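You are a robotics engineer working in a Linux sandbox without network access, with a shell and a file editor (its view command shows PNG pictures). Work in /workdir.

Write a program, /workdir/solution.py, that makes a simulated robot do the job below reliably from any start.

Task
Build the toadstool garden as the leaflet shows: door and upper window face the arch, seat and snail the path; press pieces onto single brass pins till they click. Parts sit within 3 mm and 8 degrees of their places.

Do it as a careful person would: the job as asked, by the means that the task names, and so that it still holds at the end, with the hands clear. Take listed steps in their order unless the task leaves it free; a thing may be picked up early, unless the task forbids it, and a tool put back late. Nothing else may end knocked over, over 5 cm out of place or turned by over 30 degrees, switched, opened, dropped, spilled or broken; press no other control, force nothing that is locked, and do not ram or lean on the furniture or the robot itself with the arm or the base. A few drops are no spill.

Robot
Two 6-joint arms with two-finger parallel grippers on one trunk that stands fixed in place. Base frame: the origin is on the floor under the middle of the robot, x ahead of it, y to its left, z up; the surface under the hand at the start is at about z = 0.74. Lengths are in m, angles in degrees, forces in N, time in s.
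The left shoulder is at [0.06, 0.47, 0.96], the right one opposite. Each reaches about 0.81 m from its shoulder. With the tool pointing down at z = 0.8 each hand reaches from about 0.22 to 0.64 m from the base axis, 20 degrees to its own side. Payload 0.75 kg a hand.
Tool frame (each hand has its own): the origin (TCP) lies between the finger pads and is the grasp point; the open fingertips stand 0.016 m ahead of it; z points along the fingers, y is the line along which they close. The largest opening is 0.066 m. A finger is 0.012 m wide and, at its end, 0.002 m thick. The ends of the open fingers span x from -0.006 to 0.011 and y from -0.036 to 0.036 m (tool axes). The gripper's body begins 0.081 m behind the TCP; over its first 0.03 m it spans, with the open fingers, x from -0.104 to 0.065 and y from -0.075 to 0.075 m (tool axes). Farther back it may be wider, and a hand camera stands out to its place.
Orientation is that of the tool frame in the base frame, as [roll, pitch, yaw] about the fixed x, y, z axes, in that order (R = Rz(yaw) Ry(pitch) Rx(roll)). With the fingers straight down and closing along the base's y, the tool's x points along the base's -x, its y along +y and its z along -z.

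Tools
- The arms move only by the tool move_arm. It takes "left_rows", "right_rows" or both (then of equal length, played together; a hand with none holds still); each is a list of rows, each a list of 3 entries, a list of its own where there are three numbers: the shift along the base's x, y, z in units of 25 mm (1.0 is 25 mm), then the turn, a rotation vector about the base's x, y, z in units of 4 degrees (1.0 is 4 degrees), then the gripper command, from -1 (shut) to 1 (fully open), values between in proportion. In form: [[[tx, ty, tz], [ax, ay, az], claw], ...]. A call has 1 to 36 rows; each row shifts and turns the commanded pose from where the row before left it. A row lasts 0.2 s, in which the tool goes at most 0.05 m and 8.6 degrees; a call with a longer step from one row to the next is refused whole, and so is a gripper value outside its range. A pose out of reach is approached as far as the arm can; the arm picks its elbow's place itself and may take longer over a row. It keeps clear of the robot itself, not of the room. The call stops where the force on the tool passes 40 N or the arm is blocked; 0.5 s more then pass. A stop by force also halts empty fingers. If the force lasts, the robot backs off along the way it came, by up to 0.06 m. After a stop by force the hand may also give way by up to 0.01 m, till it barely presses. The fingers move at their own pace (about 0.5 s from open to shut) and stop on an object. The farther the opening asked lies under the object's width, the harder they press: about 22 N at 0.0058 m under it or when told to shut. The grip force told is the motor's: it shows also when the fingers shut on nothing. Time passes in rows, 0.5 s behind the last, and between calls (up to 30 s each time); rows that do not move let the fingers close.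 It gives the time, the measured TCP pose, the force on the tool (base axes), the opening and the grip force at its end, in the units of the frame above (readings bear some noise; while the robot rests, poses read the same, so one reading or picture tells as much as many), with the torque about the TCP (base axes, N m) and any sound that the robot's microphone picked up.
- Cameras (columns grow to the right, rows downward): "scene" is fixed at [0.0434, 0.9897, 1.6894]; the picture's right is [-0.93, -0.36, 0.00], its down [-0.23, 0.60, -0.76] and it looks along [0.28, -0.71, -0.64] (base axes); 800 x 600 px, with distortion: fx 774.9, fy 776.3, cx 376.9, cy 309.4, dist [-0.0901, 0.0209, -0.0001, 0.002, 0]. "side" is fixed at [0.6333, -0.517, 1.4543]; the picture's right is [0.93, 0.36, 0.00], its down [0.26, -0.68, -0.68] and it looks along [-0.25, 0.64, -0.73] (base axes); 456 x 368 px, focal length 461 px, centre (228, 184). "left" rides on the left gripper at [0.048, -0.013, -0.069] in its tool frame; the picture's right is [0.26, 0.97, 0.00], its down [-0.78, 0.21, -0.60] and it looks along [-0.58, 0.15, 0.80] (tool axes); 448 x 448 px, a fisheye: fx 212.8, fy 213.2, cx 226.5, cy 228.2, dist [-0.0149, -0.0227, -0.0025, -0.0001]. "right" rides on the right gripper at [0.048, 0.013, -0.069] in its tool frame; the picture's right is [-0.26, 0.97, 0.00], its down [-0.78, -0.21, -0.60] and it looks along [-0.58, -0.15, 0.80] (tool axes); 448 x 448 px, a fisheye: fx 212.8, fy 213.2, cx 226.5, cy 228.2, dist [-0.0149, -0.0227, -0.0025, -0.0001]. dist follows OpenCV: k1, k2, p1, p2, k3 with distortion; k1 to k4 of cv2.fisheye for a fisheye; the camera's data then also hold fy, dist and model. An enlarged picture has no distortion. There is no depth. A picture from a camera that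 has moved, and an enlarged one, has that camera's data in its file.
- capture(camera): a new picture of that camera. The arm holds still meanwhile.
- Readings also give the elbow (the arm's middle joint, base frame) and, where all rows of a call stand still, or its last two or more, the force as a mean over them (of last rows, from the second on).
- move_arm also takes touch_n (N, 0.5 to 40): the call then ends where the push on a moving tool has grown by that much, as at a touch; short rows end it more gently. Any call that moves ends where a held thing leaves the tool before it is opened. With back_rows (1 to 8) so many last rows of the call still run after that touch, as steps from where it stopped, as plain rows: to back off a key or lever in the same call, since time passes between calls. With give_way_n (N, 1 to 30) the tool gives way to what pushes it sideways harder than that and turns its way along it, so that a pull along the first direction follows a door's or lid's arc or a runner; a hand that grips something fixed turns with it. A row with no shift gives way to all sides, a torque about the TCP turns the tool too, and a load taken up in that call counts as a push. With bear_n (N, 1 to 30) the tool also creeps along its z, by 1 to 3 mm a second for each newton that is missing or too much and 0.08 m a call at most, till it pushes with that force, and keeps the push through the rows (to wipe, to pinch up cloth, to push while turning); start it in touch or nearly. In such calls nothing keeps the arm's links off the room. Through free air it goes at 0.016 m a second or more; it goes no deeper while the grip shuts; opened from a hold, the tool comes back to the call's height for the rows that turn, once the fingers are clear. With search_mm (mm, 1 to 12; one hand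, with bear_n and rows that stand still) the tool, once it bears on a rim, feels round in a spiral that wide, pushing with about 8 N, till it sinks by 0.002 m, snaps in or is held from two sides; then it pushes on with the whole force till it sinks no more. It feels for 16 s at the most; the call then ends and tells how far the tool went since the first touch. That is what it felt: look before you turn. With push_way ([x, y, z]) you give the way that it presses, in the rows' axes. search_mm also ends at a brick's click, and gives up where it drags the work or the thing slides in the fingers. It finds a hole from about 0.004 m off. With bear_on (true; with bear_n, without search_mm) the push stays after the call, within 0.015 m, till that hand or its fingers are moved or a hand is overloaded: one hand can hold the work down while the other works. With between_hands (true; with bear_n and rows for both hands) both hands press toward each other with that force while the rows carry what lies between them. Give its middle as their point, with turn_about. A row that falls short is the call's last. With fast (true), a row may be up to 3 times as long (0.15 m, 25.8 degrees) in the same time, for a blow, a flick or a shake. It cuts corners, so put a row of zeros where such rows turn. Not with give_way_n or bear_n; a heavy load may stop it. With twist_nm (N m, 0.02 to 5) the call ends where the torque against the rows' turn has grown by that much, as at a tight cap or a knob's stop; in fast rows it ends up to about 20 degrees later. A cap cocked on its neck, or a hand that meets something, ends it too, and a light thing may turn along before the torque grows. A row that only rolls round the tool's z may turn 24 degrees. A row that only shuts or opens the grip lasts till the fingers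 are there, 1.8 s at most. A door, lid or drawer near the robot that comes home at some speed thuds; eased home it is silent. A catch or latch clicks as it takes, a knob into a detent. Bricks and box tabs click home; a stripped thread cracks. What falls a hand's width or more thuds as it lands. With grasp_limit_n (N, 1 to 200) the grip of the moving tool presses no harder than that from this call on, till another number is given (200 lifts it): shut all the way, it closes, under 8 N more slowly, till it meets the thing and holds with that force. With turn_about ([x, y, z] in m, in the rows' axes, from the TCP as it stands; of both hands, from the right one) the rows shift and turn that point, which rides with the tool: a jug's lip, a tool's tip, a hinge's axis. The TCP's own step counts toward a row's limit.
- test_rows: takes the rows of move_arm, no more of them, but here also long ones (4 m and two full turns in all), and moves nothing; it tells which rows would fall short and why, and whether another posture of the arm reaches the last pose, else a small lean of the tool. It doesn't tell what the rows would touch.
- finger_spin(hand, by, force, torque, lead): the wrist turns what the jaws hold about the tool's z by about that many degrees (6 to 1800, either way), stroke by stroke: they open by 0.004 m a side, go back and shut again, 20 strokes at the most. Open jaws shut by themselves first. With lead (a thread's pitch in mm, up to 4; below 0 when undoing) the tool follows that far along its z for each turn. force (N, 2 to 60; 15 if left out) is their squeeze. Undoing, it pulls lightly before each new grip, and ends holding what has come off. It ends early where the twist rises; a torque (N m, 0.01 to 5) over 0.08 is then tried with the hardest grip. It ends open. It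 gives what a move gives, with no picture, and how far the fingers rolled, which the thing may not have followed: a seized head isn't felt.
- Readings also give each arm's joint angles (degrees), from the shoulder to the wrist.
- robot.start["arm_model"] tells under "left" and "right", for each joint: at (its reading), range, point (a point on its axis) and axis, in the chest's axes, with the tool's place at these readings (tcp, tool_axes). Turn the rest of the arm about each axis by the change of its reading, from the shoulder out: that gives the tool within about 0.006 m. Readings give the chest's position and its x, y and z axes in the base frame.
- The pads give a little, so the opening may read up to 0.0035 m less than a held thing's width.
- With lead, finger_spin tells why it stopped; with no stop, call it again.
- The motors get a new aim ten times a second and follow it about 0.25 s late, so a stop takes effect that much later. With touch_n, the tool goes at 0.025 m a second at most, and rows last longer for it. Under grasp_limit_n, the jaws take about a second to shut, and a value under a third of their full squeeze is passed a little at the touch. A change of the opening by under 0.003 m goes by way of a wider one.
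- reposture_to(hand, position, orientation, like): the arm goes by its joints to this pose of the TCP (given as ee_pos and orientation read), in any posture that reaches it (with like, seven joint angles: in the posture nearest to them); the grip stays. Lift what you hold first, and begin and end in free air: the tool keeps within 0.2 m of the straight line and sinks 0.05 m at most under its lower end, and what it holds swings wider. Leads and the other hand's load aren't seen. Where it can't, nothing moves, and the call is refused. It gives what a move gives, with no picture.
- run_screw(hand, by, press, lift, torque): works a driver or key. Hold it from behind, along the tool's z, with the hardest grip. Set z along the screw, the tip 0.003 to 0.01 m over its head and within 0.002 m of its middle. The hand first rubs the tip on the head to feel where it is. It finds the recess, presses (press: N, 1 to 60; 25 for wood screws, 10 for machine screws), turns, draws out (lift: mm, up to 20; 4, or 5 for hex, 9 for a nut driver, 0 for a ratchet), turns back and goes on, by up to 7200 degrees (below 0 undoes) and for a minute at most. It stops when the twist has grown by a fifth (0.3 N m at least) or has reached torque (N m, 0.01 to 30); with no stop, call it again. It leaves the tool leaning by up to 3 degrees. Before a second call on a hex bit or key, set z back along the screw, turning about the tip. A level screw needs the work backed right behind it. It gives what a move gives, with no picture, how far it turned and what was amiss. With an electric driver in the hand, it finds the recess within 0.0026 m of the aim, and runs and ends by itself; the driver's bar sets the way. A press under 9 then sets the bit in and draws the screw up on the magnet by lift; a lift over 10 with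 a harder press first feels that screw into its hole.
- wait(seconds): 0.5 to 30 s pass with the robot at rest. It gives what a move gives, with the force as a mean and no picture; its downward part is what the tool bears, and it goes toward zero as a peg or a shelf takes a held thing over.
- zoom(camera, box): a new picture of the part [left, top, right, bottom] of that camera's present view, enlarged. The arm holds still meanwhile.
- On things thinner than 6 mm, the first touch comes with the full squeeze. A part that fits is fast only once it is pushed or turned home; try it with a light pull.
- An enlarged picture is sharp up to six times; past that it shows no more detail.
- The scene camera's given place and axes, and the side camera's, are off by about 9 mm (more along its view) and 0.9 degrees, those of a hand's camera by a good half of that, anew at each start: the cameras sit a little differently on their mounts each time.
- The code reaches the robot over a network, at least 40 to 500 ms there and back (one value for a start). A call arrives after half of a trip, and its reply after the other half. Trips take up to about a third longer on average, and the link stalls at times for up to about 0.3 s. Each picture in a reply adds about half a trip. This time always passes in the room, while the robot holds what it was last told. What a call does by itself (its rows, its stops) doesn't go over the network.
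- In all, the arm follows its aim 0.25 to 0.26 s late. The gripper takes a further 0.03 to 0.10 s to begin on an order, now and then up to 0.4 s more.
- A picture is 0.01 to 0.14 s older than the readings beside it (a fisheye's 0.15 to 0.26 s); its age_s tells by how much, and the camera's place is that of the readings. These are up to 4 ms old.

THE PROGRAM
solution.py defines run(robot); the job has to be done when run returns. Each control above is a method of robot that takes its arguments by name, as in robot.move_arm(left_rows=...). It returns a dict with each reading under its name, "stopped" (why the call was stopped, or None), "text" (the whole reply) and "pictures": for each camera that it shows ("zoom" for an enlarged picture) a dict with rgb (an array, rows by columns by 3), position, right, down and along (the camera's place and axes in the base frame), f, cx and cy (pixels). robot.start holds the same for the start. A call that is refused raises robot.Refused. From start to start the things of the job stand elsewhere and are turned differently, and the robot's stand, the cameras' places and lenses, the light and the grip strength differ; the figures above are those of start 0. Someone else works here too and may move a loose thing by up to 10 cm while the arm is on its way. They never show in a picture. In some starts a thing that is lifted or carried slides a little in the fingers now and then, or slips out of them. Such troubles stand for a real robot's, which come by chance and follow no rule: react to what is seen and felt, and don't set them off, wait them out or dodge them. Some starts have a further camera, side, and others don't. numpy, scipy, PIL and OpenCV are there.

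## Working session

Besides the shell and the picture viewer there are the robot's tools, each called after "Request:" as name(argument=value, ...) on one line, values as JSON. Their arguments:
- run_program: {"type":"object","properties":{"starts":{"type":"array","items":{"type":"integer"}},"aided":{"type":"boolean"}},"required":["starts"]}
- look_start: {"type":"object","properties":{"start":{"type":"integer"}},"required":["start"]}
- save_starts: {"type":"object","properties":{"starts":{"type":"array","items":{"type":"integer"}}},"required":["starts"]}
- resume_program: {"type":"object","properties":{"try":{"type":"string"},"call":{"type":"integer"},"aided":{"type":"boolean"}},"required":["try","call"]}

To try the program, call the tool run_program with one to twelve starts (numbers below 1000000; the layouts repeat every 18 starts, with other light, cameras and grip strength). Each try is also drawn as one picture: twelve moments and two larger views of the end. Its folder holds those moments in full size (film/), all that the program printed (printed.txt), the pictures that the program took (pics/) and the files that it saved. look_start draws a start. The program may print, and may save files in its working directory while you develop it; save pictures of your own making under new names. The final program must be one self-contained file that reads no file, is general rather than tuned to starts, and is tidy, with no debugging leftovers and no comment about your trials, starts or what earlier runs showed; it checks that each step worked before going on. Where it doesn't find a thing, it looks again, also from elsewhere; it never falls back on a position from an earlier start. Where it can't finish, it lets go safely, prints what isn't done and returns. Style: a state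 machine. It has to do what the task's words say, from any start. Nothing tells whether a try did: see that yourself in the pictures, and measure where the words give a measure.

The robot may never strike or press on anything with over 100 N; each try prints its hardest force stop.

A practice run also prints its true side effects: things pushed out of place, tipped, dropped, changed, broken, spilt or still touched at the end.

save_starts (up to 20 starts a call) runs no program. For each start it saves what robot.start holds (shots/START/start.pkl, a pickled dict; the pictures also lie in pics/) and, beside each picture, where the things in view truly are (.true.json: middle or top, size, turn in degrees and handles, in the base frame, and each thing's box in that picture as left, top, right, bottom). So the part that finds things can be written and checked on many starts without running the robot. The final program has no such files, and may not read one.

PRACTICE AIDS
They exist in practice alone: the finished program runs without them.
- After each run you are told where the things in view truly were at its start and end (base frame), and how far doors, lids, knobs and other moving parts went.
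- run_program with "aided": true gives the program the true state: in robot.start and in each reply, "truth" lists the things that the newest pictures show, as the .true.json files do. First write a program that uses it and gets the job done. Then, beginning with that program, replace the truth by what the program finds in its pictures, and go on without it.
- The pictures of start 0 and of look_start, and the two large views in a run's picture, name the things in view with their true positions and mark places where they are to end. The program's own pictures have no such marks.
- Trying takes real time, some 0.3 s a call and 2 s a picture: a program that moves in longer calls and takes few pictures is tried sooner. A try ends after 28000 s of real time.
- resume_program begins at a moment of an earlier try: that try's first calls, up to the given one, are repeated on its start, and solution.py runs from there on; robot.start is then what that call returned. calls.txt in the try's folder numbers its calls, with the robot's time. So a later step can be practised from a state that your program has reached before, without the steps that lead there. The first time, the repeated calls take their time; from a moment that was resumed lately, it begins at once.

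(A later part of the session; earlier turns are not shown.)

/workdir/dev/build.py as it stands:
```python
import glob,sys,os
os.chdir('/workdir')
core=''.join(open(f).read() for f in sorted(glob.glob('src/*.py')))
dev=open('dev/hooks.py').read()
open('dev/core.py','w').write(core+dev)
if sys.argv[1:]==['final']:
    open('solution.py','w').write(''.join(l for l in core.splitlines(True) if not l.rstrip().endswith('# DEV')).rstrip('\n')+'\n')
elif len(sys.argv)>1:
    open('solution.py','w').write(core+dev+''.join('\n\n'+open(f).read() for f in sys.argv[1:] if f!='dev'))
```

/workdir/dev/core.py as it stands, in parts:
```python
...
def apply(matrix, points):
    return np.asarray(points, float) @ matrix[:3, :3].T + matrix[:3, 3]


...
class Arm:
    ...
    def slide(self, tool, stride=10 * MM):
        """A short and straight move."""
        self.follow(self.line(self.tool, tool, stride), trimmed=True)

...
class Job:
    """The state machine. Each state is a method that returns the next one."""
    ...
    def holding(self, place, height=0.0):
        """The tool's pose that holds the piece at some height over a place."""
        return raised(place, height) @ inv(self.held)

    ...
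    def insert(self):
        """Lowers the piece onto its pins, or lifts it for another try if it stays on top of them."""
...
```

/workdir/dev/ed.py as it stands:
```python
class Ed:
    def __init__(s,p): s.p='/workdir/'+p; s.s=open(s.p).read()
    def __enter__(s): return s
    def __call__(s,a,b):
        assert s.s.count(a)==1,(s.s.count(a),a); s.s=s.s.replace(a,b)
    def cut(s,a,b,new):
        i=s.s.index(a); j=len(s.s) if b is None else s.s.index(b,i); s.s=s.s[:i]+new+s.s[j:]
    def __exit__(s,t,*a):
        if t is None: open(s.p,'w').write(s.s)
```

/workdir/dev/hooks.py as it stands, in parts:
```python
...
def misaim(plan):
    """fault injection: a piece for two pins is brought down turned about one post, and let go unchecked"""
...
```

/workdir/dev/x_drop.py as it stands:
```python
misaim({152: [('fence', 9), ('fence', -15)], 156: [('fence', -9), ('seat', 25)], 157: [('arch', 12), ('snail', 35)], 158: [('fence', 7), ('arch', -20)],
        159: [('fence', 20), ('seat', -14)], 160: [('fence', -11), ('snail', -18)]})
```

Request:
run_program(starts=[152,156,157,158,159,160], aided=true)

```text
start 152: the program ran to its end; ended at 993 s after 766 calls; force stops 0; side effects: none; picture: runs/040_start152/film.png
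truly, at the start (base frame, m): garden base middle [0.47, -0.099, 0.753], turned -89.0 degrees; picket fence middle [0.542, -0.284, 0.755], turned -153.0 degrees; picket fence middle [0.605, -0.135, 0.755], turned -176.0 degrees; picket fence middle [0.68, -0.268, 0.755], turned 84.0 degrees; picket fence middle [0.723, -0.301, 0.755], turned -50.0 degrees; rose arch middle [0.594, -0.203, 0.768], turned -75.0 degrees; blue garden seat middle [0.586, -0.341, 0.755], turned -130.0 degrees; orange snail middle [0.486, -0.277, 0.756], turned 51.0 degrees; battery tea light middle [0.292, 0.161, 0.757], turned -133.0 degrees; lower cottage storey middle [0.397, 0.143, 0.763], turned -67.0 degrees; upper cottage storey middle [0.485, 0.142, 0.767], turned -110.0 degrees; red cottage roof middle [0.585, 0.13, 0.771], turned -92.0 degrees; stone well middle [0.357, -0.252, 0.75], turned -85.0 degrees; tiny yellow toadstool middle [0.427, -0.266, 0.758], turned -28.0 degrees; tiny purple toadstool middle [0.326, -0.172, 0.758], turned -133.0 degrees; tiny orange toadstool middle [0.282, -0.25, 0.758], turned 111.0 degrees
truly, at the end (base frame, m): garden base middle [0.47, -0.1, 0.753], turned -89.0 degrees; picket fence middle [0.435, -0.206, 0.773], turned -179.0 degrees; picket fence middle [0.398, -0.046, 0.773], turned -89.0 degrees; picket fence middle [0.431, 0.006, 0.773], turned 2.0 degrees; picket fence middle [0.4, -0.155, 0.773], turned -89.0 degrees; rose arch middle [0.399, -0.101, 0.786], turned -89.0 degrees; blue garden seat middle [0.437, -0.133, 0.773], turned -179.0 degrees; orange snail middle [0.488, -0.196, 0.774], turned -89.0 degrees; battery tea light middle [0.501, -0.099, 0.775], turned 168.0 degrees; lower cottage storey middle [0.502,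 -0.098, 0.781], turned -88.0 degrees; upper cottage storey middle [0.501, -0.098, 0.824], turned -90.0 degrees; red cottage roof middle [0.502, -0.098, 0.872], turned -152.0 degrees; stone well middle [0.437, -0.173, 0.768], turned -35.0 degrees; tiny yellow toadstool middle [0.478, -0.027, 0.776], turned -67.0 degrees; tiny purple toadstool middle [0.432, -0.03, 0.776], turned -136.0 degrees; tiny orange toadstool middle [0.479, -0.154, 0.776], turned 82.0 degrees
trouble: the tea light is not where it was
the garden is built
cpu 97 shots 159 MB 364

start 156: the program ran to its end; ended at 1249 s after 857 calls; force stops 0; side effects: none; picture: runs/040_start156/film.png
truly, at the start (base frame, m): garden base middle [0.512, -0.039, 0.753], turned -86.0 degrees; picket fence middle [0.687, -0.158, 0.755], turned 135.0 degrees; picket fence middle [0.519, -0.221, 0.755], turned -40.0 degrees; picket fence middle [0.57, -0.284, 0.755], turned -33.0 degrees; picket fence middle [0.355, -0.192, 0.755], turned -116.0 degrees; rose arch middle [0.569, -0.214, 0.768], turned -82.0 degrees; blue garden seat middle [0.421, -0.29, 0.755], turned -148.0 degrees; orange snail middle [0.343, -0.271, 0.756], turned 111.0 degrees; battery tea light middle [0.425, 0.218, 0.757], turned -106.0 degrees; lower cottage storey middle [0.44, 0.142, 0.763], turned -81.0 degrees; upper cottage storey middle [0.539, 0.192, 0.767], turned -115.0 degrees; red cottage roof middle [0.643, 0.173, 0.771], turned -85.0 degrees; stone well middle [0.343, -0.117, 0.75], turned -141.0 degrees; tiny yellow toadstool middle [0.618, -0.207, 0.758], turned -145.0 degrees; tiny purple toadstool middle [0.416, -0.222, 0.758], turned -105.0 degrees; tiny orange toadstool middle [0.664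, -0.049, 0.758], turned 140.0 degrees
truly, at the end (base frame, m): garden base middle [0.511, -0.039, 0.753], turned -86.0 degrees; picket fence middle [0.468, 0.064, 0.773], turned -176.0 degrees; picket fence middle [0.437, 0.011, 0.773], turned 94.0 degrees; picket fence middle [0.484, -0.148, 0.773], turned 3.0 degrees; picket fence middle [0.444, -0.099, 0.773], turned -86.0 degrees; rose arch middle [0.441, -0.044, 0.786], turned -87.0 degrees; blue garden seat middle [0.481, -0.075, 0.773], turned -176.0 degrees; orange snail middle [0.536, -0.134, 0.774], turned -86.0 degrees; battery tea light middle [0.543, -0.036, 0.775], turned -92.0 degrees; lower cottage storey middle [0.543, -0.037, 0.781], turned -86.0 degrees; upper cottage storey middle [0.542, -0.037, 0.824], turned -86.0 degrees; red cottage roof middle [0.542, -0.037, 0.872], turned -125.0 degrees; stone well middle [0.483, -0.115, 0.768], turned 37.0 degrees; tiny yellow toadstool middle [0.516, 0.033, 0.776], turned -157.0 degrees; tiny purple toadstool middle [0.47, 0.028, 0.776], turned -90.0 degrees; tiny orange toadstool middle [0.523, -0.094, 0.776], turned -162.0 degrees
trouble: the well is not where it was
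the garden is built
cpu 98 shots 164 MB 368

start 157: the program ran to its end; ended at 996 s after 740 calls; force stops 0; side effects: none; picture: runs/040_start157/film.png
truly, at the start (base frame, m): garden base middle [0.479, -0.103, 0.753], turned -90.0 degrees; picket fence middle [0.516, -0.335, 0.755], turned -52.0 degrees; picket fence middle [0.355, -0.292, 0.755], turned -130.0 degrees; picket fence middle [0.621, -0.01, 0.755], turned 50.0 degrees; picket fence middle [0.623, -0.151, 0.755], turned 107.0 degrees; rose arch middle [0.616, -0.267, 0.768], turned -106.0 degrees; blue garden seat middle [0.756, -0.342, 0.755], turned -6.0 degrees; orange snail middle [0.611, -0.354, 0.756], turned -20.0 degrees; battery tea light middle [0.338, 0.018, 0.757], turned 7.0 degrees; lower cottage storey middle [0.405, 0.097, 0.763], turned -75.0 degrees; upper cottage storey middle [0.485, 0.142, 0.767], turned -110.0 degrees; red cottage roof middle [0.582, 0.112, 0.771], turned -90.0 degrees; stone well middle [0.298, -0.333, 0.75], turned 117.0 degrees; tiny yellow toadstool middle [0.278, -0.054, 0.758], turned -95.0 degrees; tiny purple toadstool middle [0.462, -0.305, 0.758], turned -178.0 degrees; tiny orange toadstool middle [0.278, -0.147, 0.758], turned -57.0 degrees
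truly, at the end (base frame, m): garden base middle [0.479, -0.103, 0.753], turned -90.0 degrees; picket fence middle [0.408, -0.158, 0.773], turned 91.0 degrees; picket fence middle [0.443, -0.209, 0.773], turned 180.0 degrees; picket fence middle [0.443, 0.003, 0.773], turned 0.0 degrees; picket fence middle [0.408, -0.048, 0.773], turned 90.0 degrees; rose arch middle [0.408, -0.103, 0.786], turned -90.0 degrees; blue garden seat middle [0.446, -0.136, 0.773], turned 180.0 degrees; orange snail middle [0.496, -0.2, 0.774], turned -89.0 degrees; battery tea light middle [0.511, -0.103, 0.775], turned -8.0 degrees; lower cottage storey middle [0.511, -0.102, 0.781], turned -89.0 degrees; upper cottage storey middle [0.511, -0.102, 0.824], turned -90.0 degrees; red cottage roof middle [0.511, -0.102, 0.872], turned -137.0 degrees; stone well middle [0.445, -0.176, 0.768], turned -96.0 degrees; tiny yellow toadstool middle [0.489, -0.031, 0.776], turned 178.0 degrees; tiny purple toadstool middle [0.443, -0.033, 0.776], turned -115.0 degrees; tiny orange toadstool middle [0.487, -0.158, 0.776], turned 97.0 degrees
the garden is built
cpu 87 shots 135 MB 350

start 158: the program ran to its end; ended at 1081 s after 741 calls; force stops 0; side effects: none; picture: runs/040_start158/film.png
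truly, at the start (base frame, m): garden base middle [0.482, -0.088, 0.753], turned -90.0 degrees; picket fence middle [0.309, -0.157, 0.755], turned 32.0 degrees; picket fence middle [0.291, -0.359, 0.755], turned -83.0 degrees; picket fence middle [0.327, -0.225, 0.755], turned 164.0 degrees; picket fence middle [0.576, -0.327, 0.755], turned 103.0 degrees; rose arch middle [0.52, -0.254, 0.768], turned -53.0 degrees; blue garden seat middle [0.448, -0.258, 0.755], turned 84.0 degrees; orange snail middle [0.621, -0.096, 0.756], turned -125.0 degrees; battery tea light middle [0.373, -0.292, 0.757], turned -99.0 degrees; lower cottage storey middle [0.318, 0.158, 0.763], turned 153.0 degrees; upper cottage storey middle [0.468, 0.104, 0.767], turned -108.0 degrees; red cottage roof middle [0.619, 0.131, 0.771], turned -90.0 degrees; stone well middle [0.628, -0.148, 0.75], turned 74.0 degrees; tiny yellow toadstool middle [0.607, -0.233, 0.758], turned -94.0 degrees; tiny purple toadstool middle [0.296, -0.105, 0.758], turned -156.0 degrees; tiny orange toadstool middle [0.289, -0.299, 0.758], turned 145.0 degrees
truly, at the end (base frame, m): garden base middle [0.482, -0.088, 0.753], turned -90.0 degrees; picket fence middle [0.41, -0.143, 0.773], turned 90.0 degrees; picket fence middle [0.446, 0.019, 0.773], turned 0.0 degrees; picket fence middle [0.446, -0.194, 0.773], turned 0.0 degrees; picket fence middle [0.411, -0.033, 0.773], turned 89.0 degrees; rose arch middle [0.411, -0.088, 0.786], turned 90.0 degrees; blue garden seat middle [0.448, -0.121, 0.773], turned 180.0 degrees; orange snail middle [0.499, -0.184, 0.774], turned -90.0 degrees; battery tea light middle [0.513, -0.087, 0.775], turned -24.0 degrees; lower cottage storey middle [0.513, -0.089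, 0.781], turned -90.0 degrees; upper cottage storey middle [0.513, -0.088, 0.824], turned -90.0 degrees; red cottage roof middle [0.513, -0.088, 0.872], turned -135.0 degrees; stone well middle [0.448, -0.161, 0.768], turned 125.0 degrees; tiny yellow toadstool middle [0.492, -0.016, 0.776], turned -93.0 degrees; tiny purple toadstool middle [0.446, -0.018, 0.776], turned -125.0 degrees; tiny orange toadstool middle [0.49, -0.143, 0.776], turned 77.0 degrees
the garden is built
cpu 94 shots 135 MB 366

start 159: the program ran to its end; ended at 1372 s after 817 calls; force stops 0; side effects: none; picture: runs/040_start159/film.png
truly, at the start (base frame, m): garden base middle [0.479, 0.022, 0.753], turned -91.0 degrees; picket fence middle [0.575, -0.24, 0.755], turned 113.0 degrees; picket fence middle [0.62, -0.138, 0.755], turned -90.0 degrees; picket fence middle [0.341, 0.011, 0.755], turned 44.0 degrees; picket fence middle [0.295, -0.126, 0.755], turned 90.0 degrees; rose arch middle [0.513, -0.151, 0.768], turned -78.0 degrees; blue garden seat middle [0.334, -0.151, 0.755], turned -69.0 degrees; orange snail middle [0.433, -0.138, 0.756], turned -174.0 degrees; battery tea light middle [0.322, 0.169, 0.757], turned -87.0 degrees; lower cottage storey middle [0.407, 0.197, 0.763], turned -75.0 degrees; upper cottage storey middle [0.474, 0.274, 0.767], turned -101.0 degrees; red cottage roof middle [0.626, 0.228, 0.771], turned -87.0 degrees; stone well middle [0.525, -0.228, 0.75], turned 145.0 degrees; tiny yellow toadstool middle [0.646, -0.199, 0.758], turned 83.0 degrees; tiny purple toadstool middle [0.578, -0.156, 0.758], turned -84.0 degrees; tiny orange toadstool middle [0.424, -0.193, 0.758], turned 169.0 degrees
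truly, at the end (base frame, m): garden base middle [0.478, 0.022, 0.753], turned -91.0 degrees; picket fence middle [0.441, -0.084, 0.773], turned 0.0 degrees; picket fence middle [0.443, 0.128, 0.773], turned -1.0 degrees; picket fence middle [0.408, 0.078, 0.773], turned 89.0 degrees; picket fence middle [0.407, -0.033, 0.773], turned -91.0 degrees; rose arch middle [0.407, 0.022, 0.786], turned -91.0 degrees; blue garden seat middle [0.445, -0.011, 0.773], turned 179.0 degrees; orange snail middle [0.495, -0.075, 0.774], turned -90.0 degrees; battery tea light middle [0.51, 0.022, 0.775], turned 6.0 degrees; lower cottage storey middle [0.51, 0.021, 0.781], turned -90.0 degrees; upper cottage storey middle [0.51, 0.021, 0.824], turned -90.0 degrees; red cottage roof middle [0.51, 0.021, 0.872], turned -116.0 degrees; stone well middle [0.444, -0.051, 0.768], turned -154.0 degrees; tiny yellow toadstool middle [0.489, 0.094, 0.776], turned 96.0 degrees; tiny purple toadstool middle [0.443, 0.092, 0.776], turned -72.0 degrees; tiny orange toadstool middle [0.486, -0.033, 0.776], turned -104.0 degrees
trouble: the arm was stopped: stopped in row 8 (left hand): the held thing left the tool; the commanded pose is now the measured one
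the garden is built
cpu 104 shots 160 MB 364

start 160: the program ran to its end; ended at 1334 s after 861 calls; force stops 0; side effects: none; picture: runs/040_start160/film.png
truly, at the start (base frame, m): garden base middle [0.491, 0.017, 0.753], turned -90.0 degrees; picket fence middle [0.332, -0.107, 0.755], turned 147.0 degrees; picket fence middle [0.344, -0.178, 0.755], turned 60.0 degrees; picket fence middle [0.266, -0.149, 0.755], turned 102.0 degrees; picket fence middle [0.692, -0.231, 0.755], turned 81.0 degrees; rose arch middle [0.54, -0.154, 0.768], turned -57.0 degrees; blue garden seat middle [0.626, 0.117, 0.755], turned -65.0 degrees; orange snail middle [0.439, -0.217, 0.756], turned 94.0 degrees; battery tea light middle [0.356, 0.109, 0.757], turned 70.0 degrees; lower cottage storey middle [0.405, 0.212, 0.763], turned -77.0 degrees; upper cottage storey middle [0.485, 0.242, 0.767], turned -110.0 degrees; red cottage roof middle [0.589, 0.236, 0.771], turned -88.0 degrees; stone well middle [0.642, -0.1, 0.75], turned 138.0 degrees; tiny yellow toadstool middle [0.412, -0.15, 0.758], turned -176.0 degrees; tiny purple toadstool middle [0.372, -0.252, 0.758], turned 11.0 degrees; tiny orange toadstool middle [0.591, -0.183, 0.758], turned 101.0 degrees
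truly, at the end (base frame, m): garden base middle [0.491, 0.017, 0.753], turned -90.0 degrees; picket fence middle [0.42, -0.038, 0.773], turned -90.0 degrees; picket fence middle [0.455, -0.089, 0.773], turned 0.0 degrees; picket fence middle [0.455, 0.123, 0.773], turned 0.0 degrees; picket fence middle [0.42, 0.073, 0.773], turned 89.0 degrees; rose arch middle [0.42, 0.017, 0.786], turned -91.0 degrees; blue garden seat middle [0.458, -0.015, 0.773], turned 180.0 degrees; orange snail middle [0.508, -0.079, 0.774], turned -91.0 degrees; battery tea light middle [0.522, 0.018, 0.775], turned 112.0 degrees; lower cottage storey middle [0.522, 0.018, 0.781], turned -90.0 degrees; upper cottage storey middle [0.522, 0.018, 0.824], turned -91.0 degrees; red cottage roof middle [0.521, 0.018, 0.872], turned -133.0 degrees; stone well middle [0.457, -0.056, 0.768], turned -122.0 degrees; tiny yellow toadstool middle [0.501, 0.089, 0.776], turned 107.0 degrees; tiny purple toadstool middle [0.455, 0.087, 0.776], turned -52.0 degrees; tiny orange toadstool middle [0.499, -0.038, 0.776], turned 157.0 degrees
the garden is built
cpu 88 shots 143 MB 367
```

```bash
cd /workdir; for s in 152 156 157 158 159 160; do echo == $s; awk '/INJECT/{print; n=1} n&&/ shot /{sh=$3} n&&/injected|cocked/{print} n&&/CHECK/{print $0, "shot", sh; n=0}' runs/040_start$s/log.txt; done; grep -h -A1 cocked runs/040_*/log.txt | grep -v '^--' | paste - - | awk '{print $3,$4,$5,$6}' | sort -n | tr '\n' ';'
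```

```text
== 152
204/101 INJECT misaim ('fence', 9)
213/113   injected height -0.02
222/119   cocked 0.98 212 0.99 211 [-0.6 -0.1  0.2  0.1  0.1 -0.2]
222/119  CHECK fence 0.98 [-0.6 -0.1  0.2  0.   0.1 -0.2] shot 45
239/131 INJECT misaim ('fence', -15)
250/143   injected height 0.96
258/149   cocked 0.99 214 0.98 214 [-0.2  0.5  0.4 -0.  -0.1 -0.1]
258/149  CHECK fence 0.99 [-0.2  0.5  0.4 -0.  -0.1 -0.1] shot 49
== 156
222/102 INJECT misaim ('fence', -9)
235/115   injected height 0.19
244/121   cocked 1.0 215 1.0 215 [-0.3 -0.   0.  -0.1 -0.2 -0.6]
244/121  CHECK fence 1.0 [-0.3 -0.   0.  -0.1 -0.2 -0.6] shot 45
519/325 INJECT misaim ('seat', 25)
530/336   injected height -0.79
539/342   cocked 0.99 119 0.99 119 [-0.2 -0.1  0.1  0.1 -0.1 -0. ]
539/342  CHECK seat 0.99 [-0.2 -0.1 -0.   0.1 -0.1 -0. ] shot 76
== 157
377/231 INJECT misaim ('arch', 12)
389/245   injected height 0.21
398/251   cocked 0.95 179 0.95 179 [ 0.3 -0.4 -0.   0.  -0.1  0.3]
398/251  CHECK arch 0.95 [ 0.3 -0.4 -0.   0.  -0.1  0.2] shot 65
415/264 INJECT misaim ('snail', 35)
429/280   injected height -0.07
438/286   cocked 0.81 160 0.82 160 [ 0.1 -0.5  0.2  0.1 -0.4  0.5]
438/286  CHECK snail 0.81 [ 0.1 -0.5  0.2  0.1 -0.3  0.5] shot 69
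== 158
221/101 INJECT misaim ('fence', 7)
232/113   injected height 0.21
241/119   cocked 1.0 207 1.0 207 [-0.3 -0.2 -0.  -0.  -0.3 -0. ]
241/119  CHECK fence 1.0 [-0.3 -0.2 -0.  -0.  -0.3 -0. ] shot 45
403/228 INJECT misaim ('arch', -20)
418/243   injected height -0.16
427/249   cocked 0.93 181 0.94 180 [ 0.5 -0.  -0.2  0.1  0.  -0.2]
427/249  CHECK arch 0.93 [ 0.5 -0.  -0.1  0.1 -0.  -0.2] shot 64
== 159
239/101 INJECT misaim ('fence', 20)
257/117   injected height -0.46
267/123   cocked 0.99 213 0.99 213 [-0.1  0.2 -0.2 -0.1 -0.1  0. ]
267/123  CHECK fence 0.99 [-0.1  0.2 -0.2 -0.1 -0.1  0. ] shot 45
602/332 INJECT misaim ('seat', -14)
619/347   injected height 0.03
631/353   cocked 0.99 121 0.99 121 [-0.3  0.1 -0.1  0.1  0.  -0.2]
631/353  CHECK seat 0.99 [-0.3  0.1 -0.1  0.1 -0.1 -0.2] shot 76
== 160
238/101 INJECT misaim ('fence', -11)
257/118   injected height -0.08
267/124   cocked 1.0 212 1.0 212 [ 0.1 -0.2  0.3  0.2  0.1 -0.3]
267/124  CHECK fence 1.0 [ 0.1 -0.2  0.3  0.2  0.1 -0.3] shot 45
540/303 INJECT misaim ('snail', -18)
558/319   injected height 0.47
568/325   cocked 0.83 159 0.82 160 [-0.2  0.4  0.6  0.1 -0.2 -0.9]
568/325  CHECK snail 0.83 [-0.2  0.4  0.4  0.1 -0.2 -0.9] shot 71
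0.79 161 0.8 161;0.79 161 0.8 161;0.81 160 0.82 160;0.81 163 0.81 163;0.83 159 0.82 160;0.83 161 0.84 161;0.91 181 0.9 182;0.92 185 0.92 185;0.93 181 0.94 180;0.94 183 0.94 183;0.94 187 0.95 187;0.95 179 0.95 179;0.95 220 0.96 220;0.97 212 0.98 213;0.98 118 0.98 118;0.98 118 0.98 118;0.98 119 0.98 119;0.98 211 0.98 211;0.98 212 0.99 211;0.98 215 0.98 216;0.99 119 0.99 119;0.99 121 0.99 121;0.99 124 0.99 123;0.99 210 0.99 210;0.99 213 0.99 213;0.99 213 0.99 213;0.99 213 0.99 213;0.99 213 0.99 213;0.99 214 0.98 214;0.99 214 0.99 213;0.99 214 0.99 214;0.99 234 0.99 234;1.0 207 1.0 207;1.0 208 1.0 209;1.0 211 1.0 211;1.0 212 1.0 212;1.0 212 1.0 212;1.0 212 1.0 212;1.0 214 1.0 215;1.0 215 0.99 214;1.0 215 1.0 215;1.0 216 1.0 216;
```

```bash
cd /workdir && python - <<'E'
import sys; sys.path.insert(0,'dev')
from ed import Ed
with Ed('dev/hooks.py') as e:
    e('''foot = apply(self.held, post)
''','''foot = apply(self.held, post)
        arm.slide(self.holding(place, kind.depth + 0.009))
''')
open('dev/hooks.py','a').write('''
def stop_after(count):
    choose = Job.choose
    Job.choose = lambda self: self.finish if len(self.built) >= count else choose(self)
''')
open('dev/x_drop.py','w').write('''misaim({152: [('fence', 9), ('fence', -15), ('arch', 8)], 156: [('fence', -9), ('seat', 25), ('arch', -11)], 157: [('arch', 14), ('snail', 35), ('fence', -7)], 158: [('fence', 7), ('arch', -20), ('snail', 15)],
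        159: [('fence', 20), ('seat', -14), ('fence', 11)], 160: [('fence', -11), ('snail', -22), ('seat', 12)]})
stop_after(7)
''')
E
python dev/build.py dev dev/x_drop.py
```

```text
(no output)
```

Request:
run_program(starts=[152,156,157,158,159,160], aided=true)

```text
start 152: the program ran to its end; ended at 775 s after 541 calls; force stops 0; side effects: none; picture: runs/041_start152/film.png
truly, at the start (base frame, m): garden base middle [0.47, -0.099, 0.753], turned -89.0 degrees; picket fence middle [0.542, -0.284, 0.755], turned -153.0 degrees; picket fence middle [0.605, -0.135, 0.755], turned -176.0 degrees; picket fence middle [0.68, -0.268, 0.755], turned 84.0 degrees; picket fence middle [0.723, -0.301, 0.755], turned -50.0 degrees; rose arch middle [0.594, -0.203, 0.768], turned -75.0 degrees; blue garden seat middle [0.586, -0.341, 0.755], turned -130.0 degrees; orange snail middle [0.486, -0.277, 0.756], turned 51.0 degrees; battery tea light middle [0.292, 0.161, 0.757], turned -133.0 degrees; lower cottage storey middle [0.397, 0.143, 0.763], turned -67.0 degrees; upper cottage storey middle [0.485, 0.142, 0.767], turned -110.0 degrees; red cottage roof middle [0.585, 0.13, 0.771], turned -92.0 degrees; stone well middle [0.357, -0.252, 0.75], turned -85.0 degrees; tiny yellow toadstool middle [0.427, -0.266, 0.758], turned -28.0 degrees; tiny purple toadstool middle [0.326, -0.172, 0.758], turned -133.0 degrees; tiny orange toadstool middle [0.282, -0.25, 0.758], turned 111.0 degrees
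truly, at the end (base frame, m): garden base middle [0.47, -0.099, 0.753], turned -89.0 degrees; picket fence middle [0.398, -0.046, 0.773], turned -89.0 degrees; picket fence middle [0.437, -0.206, 0.773], turned -179.0 degrees; picket fence middle [0.432, 0.006, 0.773], turned 3.0 degrees; picket fence middle [0.4, -0.156, 0.773], turned -89.0 degrees; rose arch middle [0.399, -0.101, 0.786], turned -89.0 degrees; blue garden seat middle [0.438, -0.133, 0.773], turned -180.0 degrees; orange snail middle [0.489, -0.196, 0.774], turned -88.0 degrees; battery tea light middle [0.292, 0.161, 0.757], turned -133.0 degrees; lower cottage storey middle [0.397, 0.143, 0.763], turned -67.0 degrees; upper cottage storey middle [0.485, 0.142, 0.767], turned -110.0 degrees; red cottage roof middle [0.585, 0.13, 0.771], turned -92.0 degrees; stone well middle [0.357, -0.252, 0.75], turned -85.0 degrees; tiny yellow toadstool middle [0.427, -0.266, 0.758], turned -28.0 degrees; tiny purple toadstool middle [0.326, -0.172, 0.758], turned -133.0 degrees; tiny orange toadstool middle [0.282, -0.25, 0.758], turned 111.0 degrees
trouble: the fence has not stayed in its place
trouble: the fence has not stayed in its place
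trouble: the arch has not stayed in its place
not in place: lamp, well, orange toadstool, purple toadstool, yellow toadstool, tea light, tree, tree, lower storey, upper storey, roof, small cap
cpu 67 shots 150 MB 351

start 156: the program ran to its end; ended at 964 s after 600 calls; force stops 0; side effects: none; picture: runs/041_start156/film.png
truly, at the start (base frame, m): garden base middle [0.512, -0.039, 0.753], turned -86.0 degrees; picket fence middle [0.687, -0.158, 0.755], turned 135.0 degrees; picket fence middle [0.519, -0.221, 0.755], turned -40.0 degrees; picket fence middle [0.57, -0.284, 0.755], turned -33.0 degrees; picket fence middle [0.355, -0.192, 0.755], turned -116.0 degrees; rose arch middle [0.569, -0.214, 0.768], turned -82.0 degrees; blue garden seat middle [0.421, -0.29, 0.755], turned -148.0 degrees; orange snail middle [0.343, -0.271, 0.756], turned 111.0 degrees; battery tea light middle [0.425, 0.218, 0.757], turned -106.0 degrees; lower cottage storey middle [0.44, 0.142, 0.763], turned -81.0 degrees; upper cottage storey middle [0.539, 0.192, 0.767], turned -115.0 degrees; red cottage roof middle [0.643, 0.173, 0.771], turned -85.0 degrees; stone well middle [0.343, -0.117, 0.75], turned -141.0 degrees; tiny yellow toadstool middle [0.618, -0.207, 0.758], turned -145.0 degrees; tiny purple toadstool middle [0.416, -0.222, 0.758], turned -105.0 degrees; tiny orange toadstool middle [0.664, -0.049, 0.758], turned 140.0 degrees
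truly, at the end (base frame, m): garden base middle [0.51, -0.041, 0.753], turned -87.0 degrees; picket fence middle [0.436, 0.011, 0.773], turned 92.0 degrees; picket fence middle [0.479, -0.149, 0.773], turned -177.0 degrees; picket fence middle [0.442, -0.1, 0.773], turned 93.0 degrees; picket fence middle [0.469, 0.063, 0.773], turned 3.0 degrees; rose arch middle [0.439, -0.044, 0.786], turned -87.0 degrees; blue garden seat middle [0.478, -0.075, 0.773], turned -177.0 degrees; orange snail middle [0.532, -0.136, 0.774], turned -87.0 degrees; battery tea light middle [0.425, 0.218, 0.757], turned -106.0 degrees; lower cottage storey middle [0.44, 0.142, 0.763], turned -81.0 degrees; upper cottage storey middle [0.539, 0.192, 0.767], turned -115.0 degrees; red cottage roof middle [0.643, 0.173, 0.771], turned -85.0 degrees; stone well middle [0.343, -0.117, 0.75], turned -141.0 degrees; tiny yellow toadstool middle [0.618, -0.207, 0.758], turned -145.0 degrees; tiny purple toadstool middle [0.416, -0.222, 0.758], turned -105.0 degrees; tiny orange toadstool middle [0.664, -0.049, 0.758], turned 140.0 degrees
trouble: the fence has not stayed in its place
trouble: the arch has not stayed in its place
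trouble: the seat has not stayed in its place
not in place: lamp, well, orange toadstool, purple toadstool, yellow toadstool, tea light, tree, tree, lower storey, upper storey, roof, small cap
cpu 73 shots 153 MB 350

start 157: the program ran to its end; ended at 820 s after 557 calls; force stops 0; side effects: none; picture: runs/041_start157/film.png
truly, at the start (base frame, m): garden base middle [0.479, -0.103, 0.753], turned -90.0 degrees; picket fence middle [0.516, -0.335, 0.755], turned -52.0 degrees; picket fence middle [0.355, -0.292, 0.755], turned -130.0 degrees; picket fence middle [0.621, -0.01, 0.755], turned 50.0 degrees; picket fence middle [0.623, -0.151, 0.755], turned 107.0 degrees; rose arch middle [0.616, -0.267, 0.768], turned -106.0 degrees; blue garden seat middle [0.756, -0.342, 0.755], turned -6.0 degrees; orange snail middle [0.611, -0.354, 0.756], turned -20.0 degrees; battery tea light middle [0.338, 0.018, 0.757], turned 7.0 degrees; lower cottage storey middle [0.405, 0.097, 0.763], turned -75.0 degrees; upper cottage storey middle [0.485, 0.142, 0.767], turned -110.0 degrees; red cottage roof middle [0.582, 0.112, 0.771], turned -90.0 degrees; stone well middle [0.298, -0.333, 0.75], turned 117.0 degrees; tiny yellow toadstool middle [0.278, -0.054, 0.758], turned -95.0 degrees; tiny purple toadstool middle [0.462, -0.305, 0.758], turned -178.0 degrees; tiny orange toadstool middle [0.278, -0.147, 0.758], turned -57.0 degrees
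truly, at the end (base frame, m): garden base middle [0.479, -0.103, 0.753], turned -90.0 degrees; picket fence middle [0.408, -0.158, 0.773], turned 90.0 degrees; picket fence middle [0.443, -0.209, 0.773], turned 180.0 degrees; picket fence middle [0.444, 0.003, 0.773], turned 0.0 degrees; picket fence middle [0.409, -0.048, 0.773], turned 90.0 degrees; rose arch middle [0.408, -0.103, 0.786], turned -90.0 degrees; blue garden seat middle [0.446, -0.136, 0.773], turned 180.0 degrees; orange snail middle [0.495, -0.199, 0.774], turned -91.0 degrees; battery tea light middle [0.338, 0.018, 0.757], turned 7.0 degrees; lower cottage storey middle [0.405, 0.097, 0.763], turned -75.0 degrees; upper cottage storey middle [0.485, 0.142, 0.767], turned -110.0 degrees; red cottage roof middle [0.582, 0.112, 0.771], turned -90.0 degrees; stone well middle [0.298, -0.333, 0.75], turned 117.0 degrees; tiny yellow toadstool middle [0.278, -0.054, 0.758], turned -95.0 degrees; tiny purple toadstool middle [0.462, -0.305, 0.758], turned -178.0 degrees; tiny orange toadstool middle [0.278, -0.147, 0.758], turned -57.0 degrees
trouble: the fence has not stayed in its place
trouble: the arch has not stayed in its place
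trouble: the snail has not stayed in its place
not in place: lamp, well, orange toadstool, purple toadstool, yellow toadstool, tea light, tree, tree, lower storey, upper storey, roof, small cap
cpu 59 shots 151 MB 352

start 158: the program ran to its end; ended at 769 s after 481 calls; force stops 0; side effects: none; picture: runs/041_start158/film.png
truly, at the start (base frame, m): garden base middle [0.482, -0.088, 0.753], turned -90.0 degrees; picket fence middle [0.309, -0.157, 0.755], turned 32.0 degrees; picket fence middle [0.291, -0.359, 0.755], turned -83.0 degrees; picket fence middle [0.327, -0.225, 0.755], turned 164.0 degrees; picket fence middle [0.576, -0.327, 0.755], turned 103.0 degrees; rose arch middle [0.52, -0.254, 0.768], turned -53.0 degrees; blue garden seat middle [0.448, -0.258, 0.755], turned 84.0 degrees; orange snail middle [0.621, -0.096, 0.756], turned -125.0 degrees; battery tea light middle [0.373, -0.292, 0.757], turned -99.0 degrees; lower cottage storey middle [0.318, 0.158, 0.763], turned 153.0 degrees; upper cottage storey middle [0.468, 0.104, 0.767], turned -108.0 degrees; red cottage roof middle [0.619, 0.131, 0.771], turned -90.0 degrees; stone well middle [0.628, -0.148, 0.75], turned 74.0 degrees; tiny yellow toadstool middle [0.607, -0.233, 0.758], turned -94.0 degrees; tiny purple toadstool middle [0.296, -0.105, 0.758], turned -156.0 degrees; tiny orange toadstool middle [0.289, -0.299, 0.758], turned 145.0 degrees
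truly, at the end (base frame, m): garden base middle [0.482, -0.088, 0.753], turned -90.0 degrees; picket fence middle [0.411, -0.033, 0.773], turned 90.0 degrees; picket fence middle [0.446, 0.019, 0.773], turned -180.0 degrees; picket fence middle [0.446, -0.194, 0.773], turned 180.0 degrees; picket fence middle [0.411, -0.143, 0.773], turned 90.0 degrees; rose arch middle [0.411, -0.088, 0.786], turned 90.0 degrees; blue garden seat middle [0.449, -0.121, 0.773], turned 180.0 degrees; orange snail middle [0.499, -0.184, 0.774], turned -91.0 degrees; battery tea light middle [0.373, -0.292, 0.757], turned -99.0 degrees; lower cottage storey middle [0.318, 0.158, 0.763], turned 153.0 degrees; upper cottage storey middle [0.468, 0.104, 0.767], turned -108.0 degrees; red cottage roof middle [0.619, 0.131, 0.771], turned -90.0 degrees; stone well middle [0.628, -0.148, 0.75], turned 74.0 degrees; tiny yellow toadstool middle [0.607, -0.233, 0.758], turned -94.0 degrees; tiny purple toadstool middle [0.296, -0.105, 0.758], turned -156.0 degrees; tiny orange toadstool middle [0.289, -0.299, 0.758], turned 145.0 degrees
trouble: the fence has not stayed in its place
trouble: the arch has not stayed in its place
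not in place: lamp, well, orange toadstool, purple toadstool, yellow toadstool, tea light, tree, tree, lower storey, upper storey, roof, small cap
cpu 61 shots 126 MB 349

start 159: the program ran to its end; ended at 1048 s after 590 calls; force stops 0; side effects: none; picture: runs/041_start159/film.png
truly, at the start (base frame, m): garden base middle [0.479, 0.022, 0.753], turned -91.0 degrees; picket fence middle [0.575, -0.24, 0.755], turned 113.0 degrees; picket fence middle [0.62, -0.138, 0.755], turned -90.0 degrees; picket fence middle [0.341, 0.011, 0.755], turned 44.0 degrees; picket fence middle [0.295, -0.126, 0.755], turned 90.0 degrees; rose arch middle [0.513, -0.151, 0.768], turned -78.0 degrees; blue garden seat middle [0.334, -0.151, 0.755], turned -69.0 degrees; orange snail middle [0.433, -0.138, 0.756], turned -174.0 degrees; battery tea light middle [0.322, 0.169, 0.757], turned -87.0 degrees; lower cottage storey middle [0.407, 0.197, 0.763], turned -75.0 degrees; upper cottage storey middle [0.474, 0.274, 0.767], turned -101.0 degrees; red cottage roof middle [0.626, 0.228, 0.771], turned -87.0 degrees; stone well middle [0.525, -0.228, 0.75], turned 145.0 degrees; tiny yellow toadstool middle [0.646, -0.199, 0.758], turned 83.0 degrees; tiny purple toadstool middle [0.578, -0.156, 0.758], turned -84.0 degrees; tiny orange toadstool middle [0.424, -0.193, 0.758], turned 169.0 degrees
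truly, at the end (base frame, m): garden base middle [0.479, 0.022, 0.753], turned -91.0 degrees; picket fence middle [0.408, 0.078, 0.773], turned 89.0 degrees; picket fence middle [0.445, 0.129, 0.773], turned -1.0 degrees; picket fence middle [0.406, -0.032, 0.773], turned 89.0 degrees; picket fence middle [0.441, -0.084, 0.773], turned -1.0 degrees; rose arch middle [0.407, 0.023, 0.786], turned -92.0 degrees; blue garden seat middle [0.445, -0.011, 0.773], turned 180.0 degrees; orange snail middle [0.495, -0.075, 0.774], turned -91.0 degrees; battery tea light middle [0.322, 0.169, 0.757], turned -87.0 degrees; lower cottage storey middle [0.407, 0.197, 0.763], turned -75.0 degrees; upper cottage storey middle [0.474, 0.274, 0.767], turned -101.0 degrees; red cottage roof middle [0.626, 0.228, 0.771], turned -87.0 degrees; stone well middle [0.525, -0.228, 0.75], turned 145.0 degrees; tiny yellow toadstool middle [0.646, -0.199, 0.758], turned 83.0 degrees; tiny purple toadstool middle [0.578, -0.156, 0.758], turned -84.0 degrees; tiny orange toadstool middle [0.424, -0.193, 0.758], turned 169.0 degrees
trouble: the fence has not stayed in its place
trouble: the fence has not stayed in its place
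trouble: the seat has not stayed in its place
not in place: lamp, well, orange toadstool, purple toadstool, yellow toadstool, tea light, tree, tree, lower storey, upper storey, roof, small cap
cpu 73 shots 153 MB 352

start 160: the program ran to its end; ended at 1061 s after 578 calls; force stops 0; side effects: none; picture: runs/041_start160/film.png
truly, at the start (base frame, m): garden base middle [0.491, 0.017, 0.753], turned -90.0 degrees; picket fence middle [0.332, -0.107, 0.755], turned 147.0 degrees; picket fence middle [0.344, -0.178, 0.755], turned 60.0 degrees; picket fence middle [0.266, -0.149, 0.755], turned 102.0 degrees; picket fence middle [0.692, -0.231, 0.755], turned 81.0 degrees; rose arch middle [0.54, -0.154, 0.768], turned -57.0 degrees; blue garden seat middle [0.626, 0.117, 0.755], turned -65.0 degrees; orange snail middle [0.439, -0.217, 0.756], turned 94.0 degrees; battery tea light middle [0.356, 0.109, 0.757], turned 70.0 degrees; lower cottage storey middle [0.405, 0.212, 0.763], turned -77.0 degrees; upper cottage storey middle [0.485, 0.242, 0.767], turned -110.0 degrees; red cottage roof middle [0.589, 0.236, 0.771], turned -88.0 degrees; stone well middle [0.642, -0.1, 0.75], turned 138.0 degrees; tiny yellow toadstool middle [0.412, -0.15, 0.758], turned -176.0 degrees; tiny purple toadstool middle [0.372, -0.252, 0.758], turned 11.0 degrees; tiny orange toadstool middle [0.591, -0.183, 0.758], turned 101.0 degrees
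truly, at the end (base frame, m): garden base middle [0.491, 0.017, 0.753], turned -90.0 degrees; picket fence middle [0.42, -0.037, 0.773], turned -90.0 degrees; picket fence middle [0.456, -0.089, 0.773], turned 0.0 degrees; picket fence middle [0.421, 0.072, 0.773], turned 90.0 degrees; picket fence middle [0.455, 0.123, 0.773], turned 180.0 degrees; rose arch middle [0.42, 0.017, 0.786], turned 90.0 degrees; blue garden seat middle [0.458, -0.015, 0.773], turned -180.0 degrees; orange snail middle [0.516, -0.086, 0.78], turned -117.0 degrees; battery tea light middle [0.356, 0.109, 0.757], turned 70.0 degrees; lower cottage storey middle [0.405, 0.212, 0.763], turned -77.0 degrees; upper cottage storey middle [0.485, 0.242, 0.767], turned -110.0 degrees; red cottage roof middle [0.589, 0.236, 0.771], turned -88.0 degrees; stone well middle [0.642, -0.1, 0.75], turned 138.0 degrees; tiny yellow toadstool middle [0.412, -0.15, 0.758], turned -176.0 degrees; tiny purple toadstool middle [0.372, -0.252, 0.758], turned 11.0 degrees; tiny orange toadstool middle [0.591, -0.183, 0.758], turned 101.0 degrees
trouble: the fence has not stayed in its place
trouble: the snail has not stayed in its place
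not in place: snail, well, orange toadstool, purple toadstool, yellow toadstool, tea light, tree, tree, lower storey, upper storey, roof, small cap
cpu 95 shots 150 MB 349
```

```bash
cd /workdir; for s in 152 156 157 158 159 160; do echo == $s; awk '/INJECT/{print; n=1} n&&/ shot /{sh=$3} n&&/injected|cocked/{print} n&&/CHECK/{print $0, "shot", sh; n=0}' runs/041_start$s/log.txt | cut -c1-130; done; n=$(grep -n "INJECT misaim ('snail'" runs/041_start160/log.txt | cut -d: -f1); sed -n "$n,\$p" runs/041_start160/log.txt | grep -v "steer\| shot \|filled" | cut -c1-330 | head -40
```

```text
== 152
196/102 INJECT misaim ('fence', 9)
207/114   injected height 0.84
216/120   cocked 0.55 206 0.97 204 [  2.4  -0.1   5.7 -12.6  -0.3   7.9]
216/120  CHECK fence 0.97 [  2.4  -0.1   5.7 -12.6  -0.3   7.9] shot 45
303/175 INJECT misaim ('fence', -15)
316/190   injected height 0.33
325/196   cocked 0.96 191 0.96 191 [  5.   -0.5   0.3  -0.1  -0.2 -14.8]
325/196  CHECK fence 0.96 [  4.9  -0.4   0.1   0.9  -0.2 165.4] shot 69
568/384 INJECT misaim ('arch', 8)
586/402   injected height 2.19
594/408   cocked 0.32 175 0.89 197 [-2.   0.3  6.5 14.4 -0.3  6.8]
594/408  CHECK arch 0.89 [-2.   0.3  6.5 14.4 -0.3  6.8] shot 114
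== 156
209/101 INJECT misaim ('fence', -9)
221/113   injected height 8.49
230/119   cocked 0.23 165 0.02 194 [-8.6 -1.4  0.  -0.1  0.  18.9]
230/119  CHECK fence 0.23 [-31.4  27.   -0.   -0.   -0.  151.3] shot 45
471/278 INJECT misaim ('arch', -11)
488/293   injected height 5.88
497/299   cocked 0.29 173 0.92 182 [ -2.4  -0.3   6.  -13.8  -5.6 -10.2]
497/299  CHECK arch 0.92 [ -2.4  -0.3   6.  -13.8  -5.6 -10.2] shot 84
813/502 INJECT misaim ('seat', 25)
832/519   injected height -0.43
842/525   cocked 0.83 127 0.97 124 [ 1.2 -4.2 -0.1  0.3 -0.9 24.4]
842/525  CHECK seat 0.97 [ 1.2 -4.2 -0.1  0.3 -0.9 24.4] shot 127
== 157
197/102 INJECT misaim ('fence', -7)
212/118   injected height 2.19
221/124   cocked 0.51 214 0.97 180 [  0.2  -2.6   5.4   0.4 -12.6  -8.3]
221/124  CHECK fence 0.97 [  0.2  -2.6   5.4   0.4 -12.6  -8.3] shot 45
468/309 INJECT misaim ('arch', 14)
482/323   injected height 7.58
492/329   cocked 0.82 176 0.92 178 [ 5.4  1.   0.   0.  -0.  20.6]
492/329  CHECK arch 0.82 [   6.5    1.3    0.8    2.8    0.4 -160. ] shot 89
620/415 INJECT misaim ('snail', 35)
637/430   injected height -0.18
645/436   cocked 0.51 146 0.81 150 [-3.5 -0.7 -0.6  0.1  0.3 34.8]
645/436  CHECK snail 0.81 [-3.5 -0.7 -0.6  0.1  0.3 34.8] shot 118
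== 158
213/101 INJECT misaim ('fence', 7)
226/114   injected height 1.74
234/120   cocked 0.56 202 0.98 199 [  2.   -0.2   5.5 -12.3  -0.3   6.2]
234/120  CHECK fence 0.98 [  2.   -0.2   5.5 -12.3  -0.3   6.2] shot 45
535/325 INJECT misaim ('arch', -20)
548/336   injected height 0.43
556/342   cocked 0.83 180 0.93 175 [ -5.    1.2  -0.   -0.   -0.  -20.4]
556/342  CHECK arch 0.93 [ -5.    1.2  -0.   -0.   -0.  -20.4] shot 91
690/428 INJECT misaim ('snail', 15)
705/441   injected height 8.25
715/447   cocked 0.81 161 0.83 160 [ 0.1 -0.1  0.5  0.  -0.3 -1.4]
715/447  CHECK snail 0.81 [ 0.2 -0.1  0.4  0.  -0.2 -1.3] shot 120
== 159
230/102 INJECT misaim ('fence', 20)
248/115   injected height 0.52
258/121   cocked 0.98 180 0.97 180 [-6.4 -1.5  0.3  0.1 -0.1 20. ]
258/121  CHECK fence 0.98 [  -6.3   -1.5    0.3    0.5    0.  -160. ] shot 45
370/175 INJECT misaim ('fence', 11)
385/187   injected height 0.21
395/193   cocked 0.94 198 0.93 199 [-0.9  4.2  0.1  0.2  0.1 13.3]
395/193  CHECK fence 0.94 [-0.7  4.1 -0.1 -0.3 -0.3 13. ] shot 69
842/472 INJECT misaim ('seat', -14)
861/486   injected height 7.71
872/492   cocked 0.87 119 0.98 118 [  2.3   6.8  -0.7  -0.1   0.2 -36.3]
872/492  CHECK seat 0.98 [  2.3   6.8  -0.7  -0.1   0.2 -36.3] shot 125
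== 160
228/101 INJECT misaim ('fence', -11)
246/116   injected height 1.61
256/122   cocked 0.44 216 0.96 171 [  0.   -3.7   5.7  -0.1 -12.6 -10.6]
256/122  CHECK fence 0.96 [  0.   -3.7   5.7  -0.1 -12.6 -10.6] shot 45
662/364 INJECT misaim ('snail', -22)
682/380   injected height 9.32
691/386   cocked 0.38 153 0.57 167 [  4.   -0.9   5.8  16.4   7.3 -32.7]
691/386  CHECK snail 0.57 [  4.   -0.9   5.8  16.4   7.3 -32.7] shot 97
949/504 INJECT misaim ('seat', 12)
965/517   injected height 9.25
975/523   cocked 0.96 122 0.96 121 [-0.3  0.3  0.2  0.2 -0.3 -0.2]
975/523  CHECK seat 0.96 [-0.3  0.3  0.2  0.2 -0.4 -0.2] shot 143
662/364 INJECT misaim ('snail', -22)
665/366   held 0.76 132 [ 0.1  0.  -0.1  0.1 -0.1 -0. ] 10.9
665/366   lawn [ 0.  -0.1 -0.  -0.  -0.  -0. ]
682/380   injected height 9.32
686/383   left [-1.9 -0.9 -5.4 -0.5  0.8  0.2]
691/386   lawn [-0.2 -0.1  0.1 -0.   0.   0. ]
691/386   cocked 0.38 153 0.57 167 [  4.   -0.9   5.8  16.4   7.3 -32.7]
691/386  CHECK snail 0.57 [  4.   -0.9   5.8  16.4   7.3 -32.7]
691/386 TROUBLE the snail has not stayed in its place
773/427 survey 13 [('roof', 589, 243, 0), ('uppe', 484, 247, -109), ('lowe', 404, 216, -76), ('tea ', 356, 113, 5), ('tree', 281, -48, -3), ('tree', 372, -21, -4), ('smal', 313, 289, 2), ('well', 645, -93, 1), ('seat', 627, 124, -65), ('purp', 377, -248, 2), ('yell', 416, -146, 5), ('oran', 596, -176, 3), ('lamp', 285, -214, -2)
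866/468 survey 13 [('roof', 589, 243, 0), ('uppe', 484, 247, -109), ('lowe', 404, 216, -76), ('tea ', 356, 113, 5), ('tree', 281, -48, -3), ('tree', 372, -21, -4), ('smal', 313, 289, 2), ('well', 645, -93, 1), ('seat', 627, 124, -65), ('purp', 377, -248, 2), ('yell', 416, -146, 5), ('oran', 596, -176, 3), ('lamp', 285, -214, -2)
891/469 ITEM seat aside [330.  35.] from [627.3 123.7] left [ 0.   0.  15.5] tilt 30.0 cost 8.59
897/472   look 0.98 [-0.  -0.3 -0.   0.  -0.  -0.2]
903/477   down [-1.  -0.6 -0.7  0.6  0.3 -0.2]
904/478   shut 14.9 15.8 [-0.8 -0.9 -0.7  0.4  0.3 -0.2]
911/481   held 0.96 133 [ 0.2  0.  -0.4 -0.1 -0.1  0. ] 14.9
911/481   change [-0.1 -0.4 -0.3  0.1  0.1 -0. ] 39.38
920/489   left [-2.3  1.1 -2.4  0.   0.3 -0.3]
926/490 ITEM seat (33, -33, 0, -90) from [330.8  33.7] right [ 0.   0.  15.5] tilt 10.0 cost 5.85
932/493   look 0.94 [ 0.1 -0.1 -0.2 -0.   0.   0.1]
940/500   down [-0.   1.   0.5 -0.8  0.4  0.5]
941/501   shut 14.9 15.8 [ 0.3  2.   0.6 -0.4  0.4  0.6]
949/504   held 0.95 111 [-0.5  0.2  1.6  1.5 -0.8 -0.6] 14.9
949/504   lawn [ 0.3  0.4  0.1  0.  -0.   0. ]
949/504   change [-0.3 -0.2  1.5  1.6  0.8 -0.3] 62.13
949/504 INJECT misaim ('seat', 12)
952/506   held 0.94 110 [-0.1  0.   0.  -0.1 -0.1  0. ] 14.9
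952/506   lawn [-0.1 -0.3  0.1  0.   0.  -0.1]
965/517   injected height 9.25
969/520   left [ 0.4 -0.3  2.   0.4 -0.5 -0. ]
975/523   lawn [-0.1 -0.3  0.  -0.  -0.   0. ]
975/523   cocked 0.96 122 0.96 121 [-0.3  0.3  0.2  0.2 -0.3 -0.2]
975/523  CHECK seat 0.96 [-0.3  0.3  0.2  0.2 -0.4 -0.2]
975/523 ITEM lamp aside [330.  35.] from [ 284.7 -214. ] right [ 0.   0.  14.5] tilt 10.0 cost 2.81
983/526   look 0.93 [ 0.4 -0.1  0.2  0.  -0.   0. ]
992/534   down [-0.7  0.5  0.2 -0.2  0.6  0.1]
993/535   shut 11.5 11.8 [-0.2  1.1  1.1 -0.1  0.5  0.1]
1000/538   held 0.89 169 [ 0.4  0.1  0.7 -0.2 -2.3  0.8] 10.5
1000/538   change [ 0.4  0.6  0.7 -2.3  0.7 -0. ] 53.24
1011/546   left [ 0.3 -0.9 -4.8 -0.8  0.4 -0.4]
```

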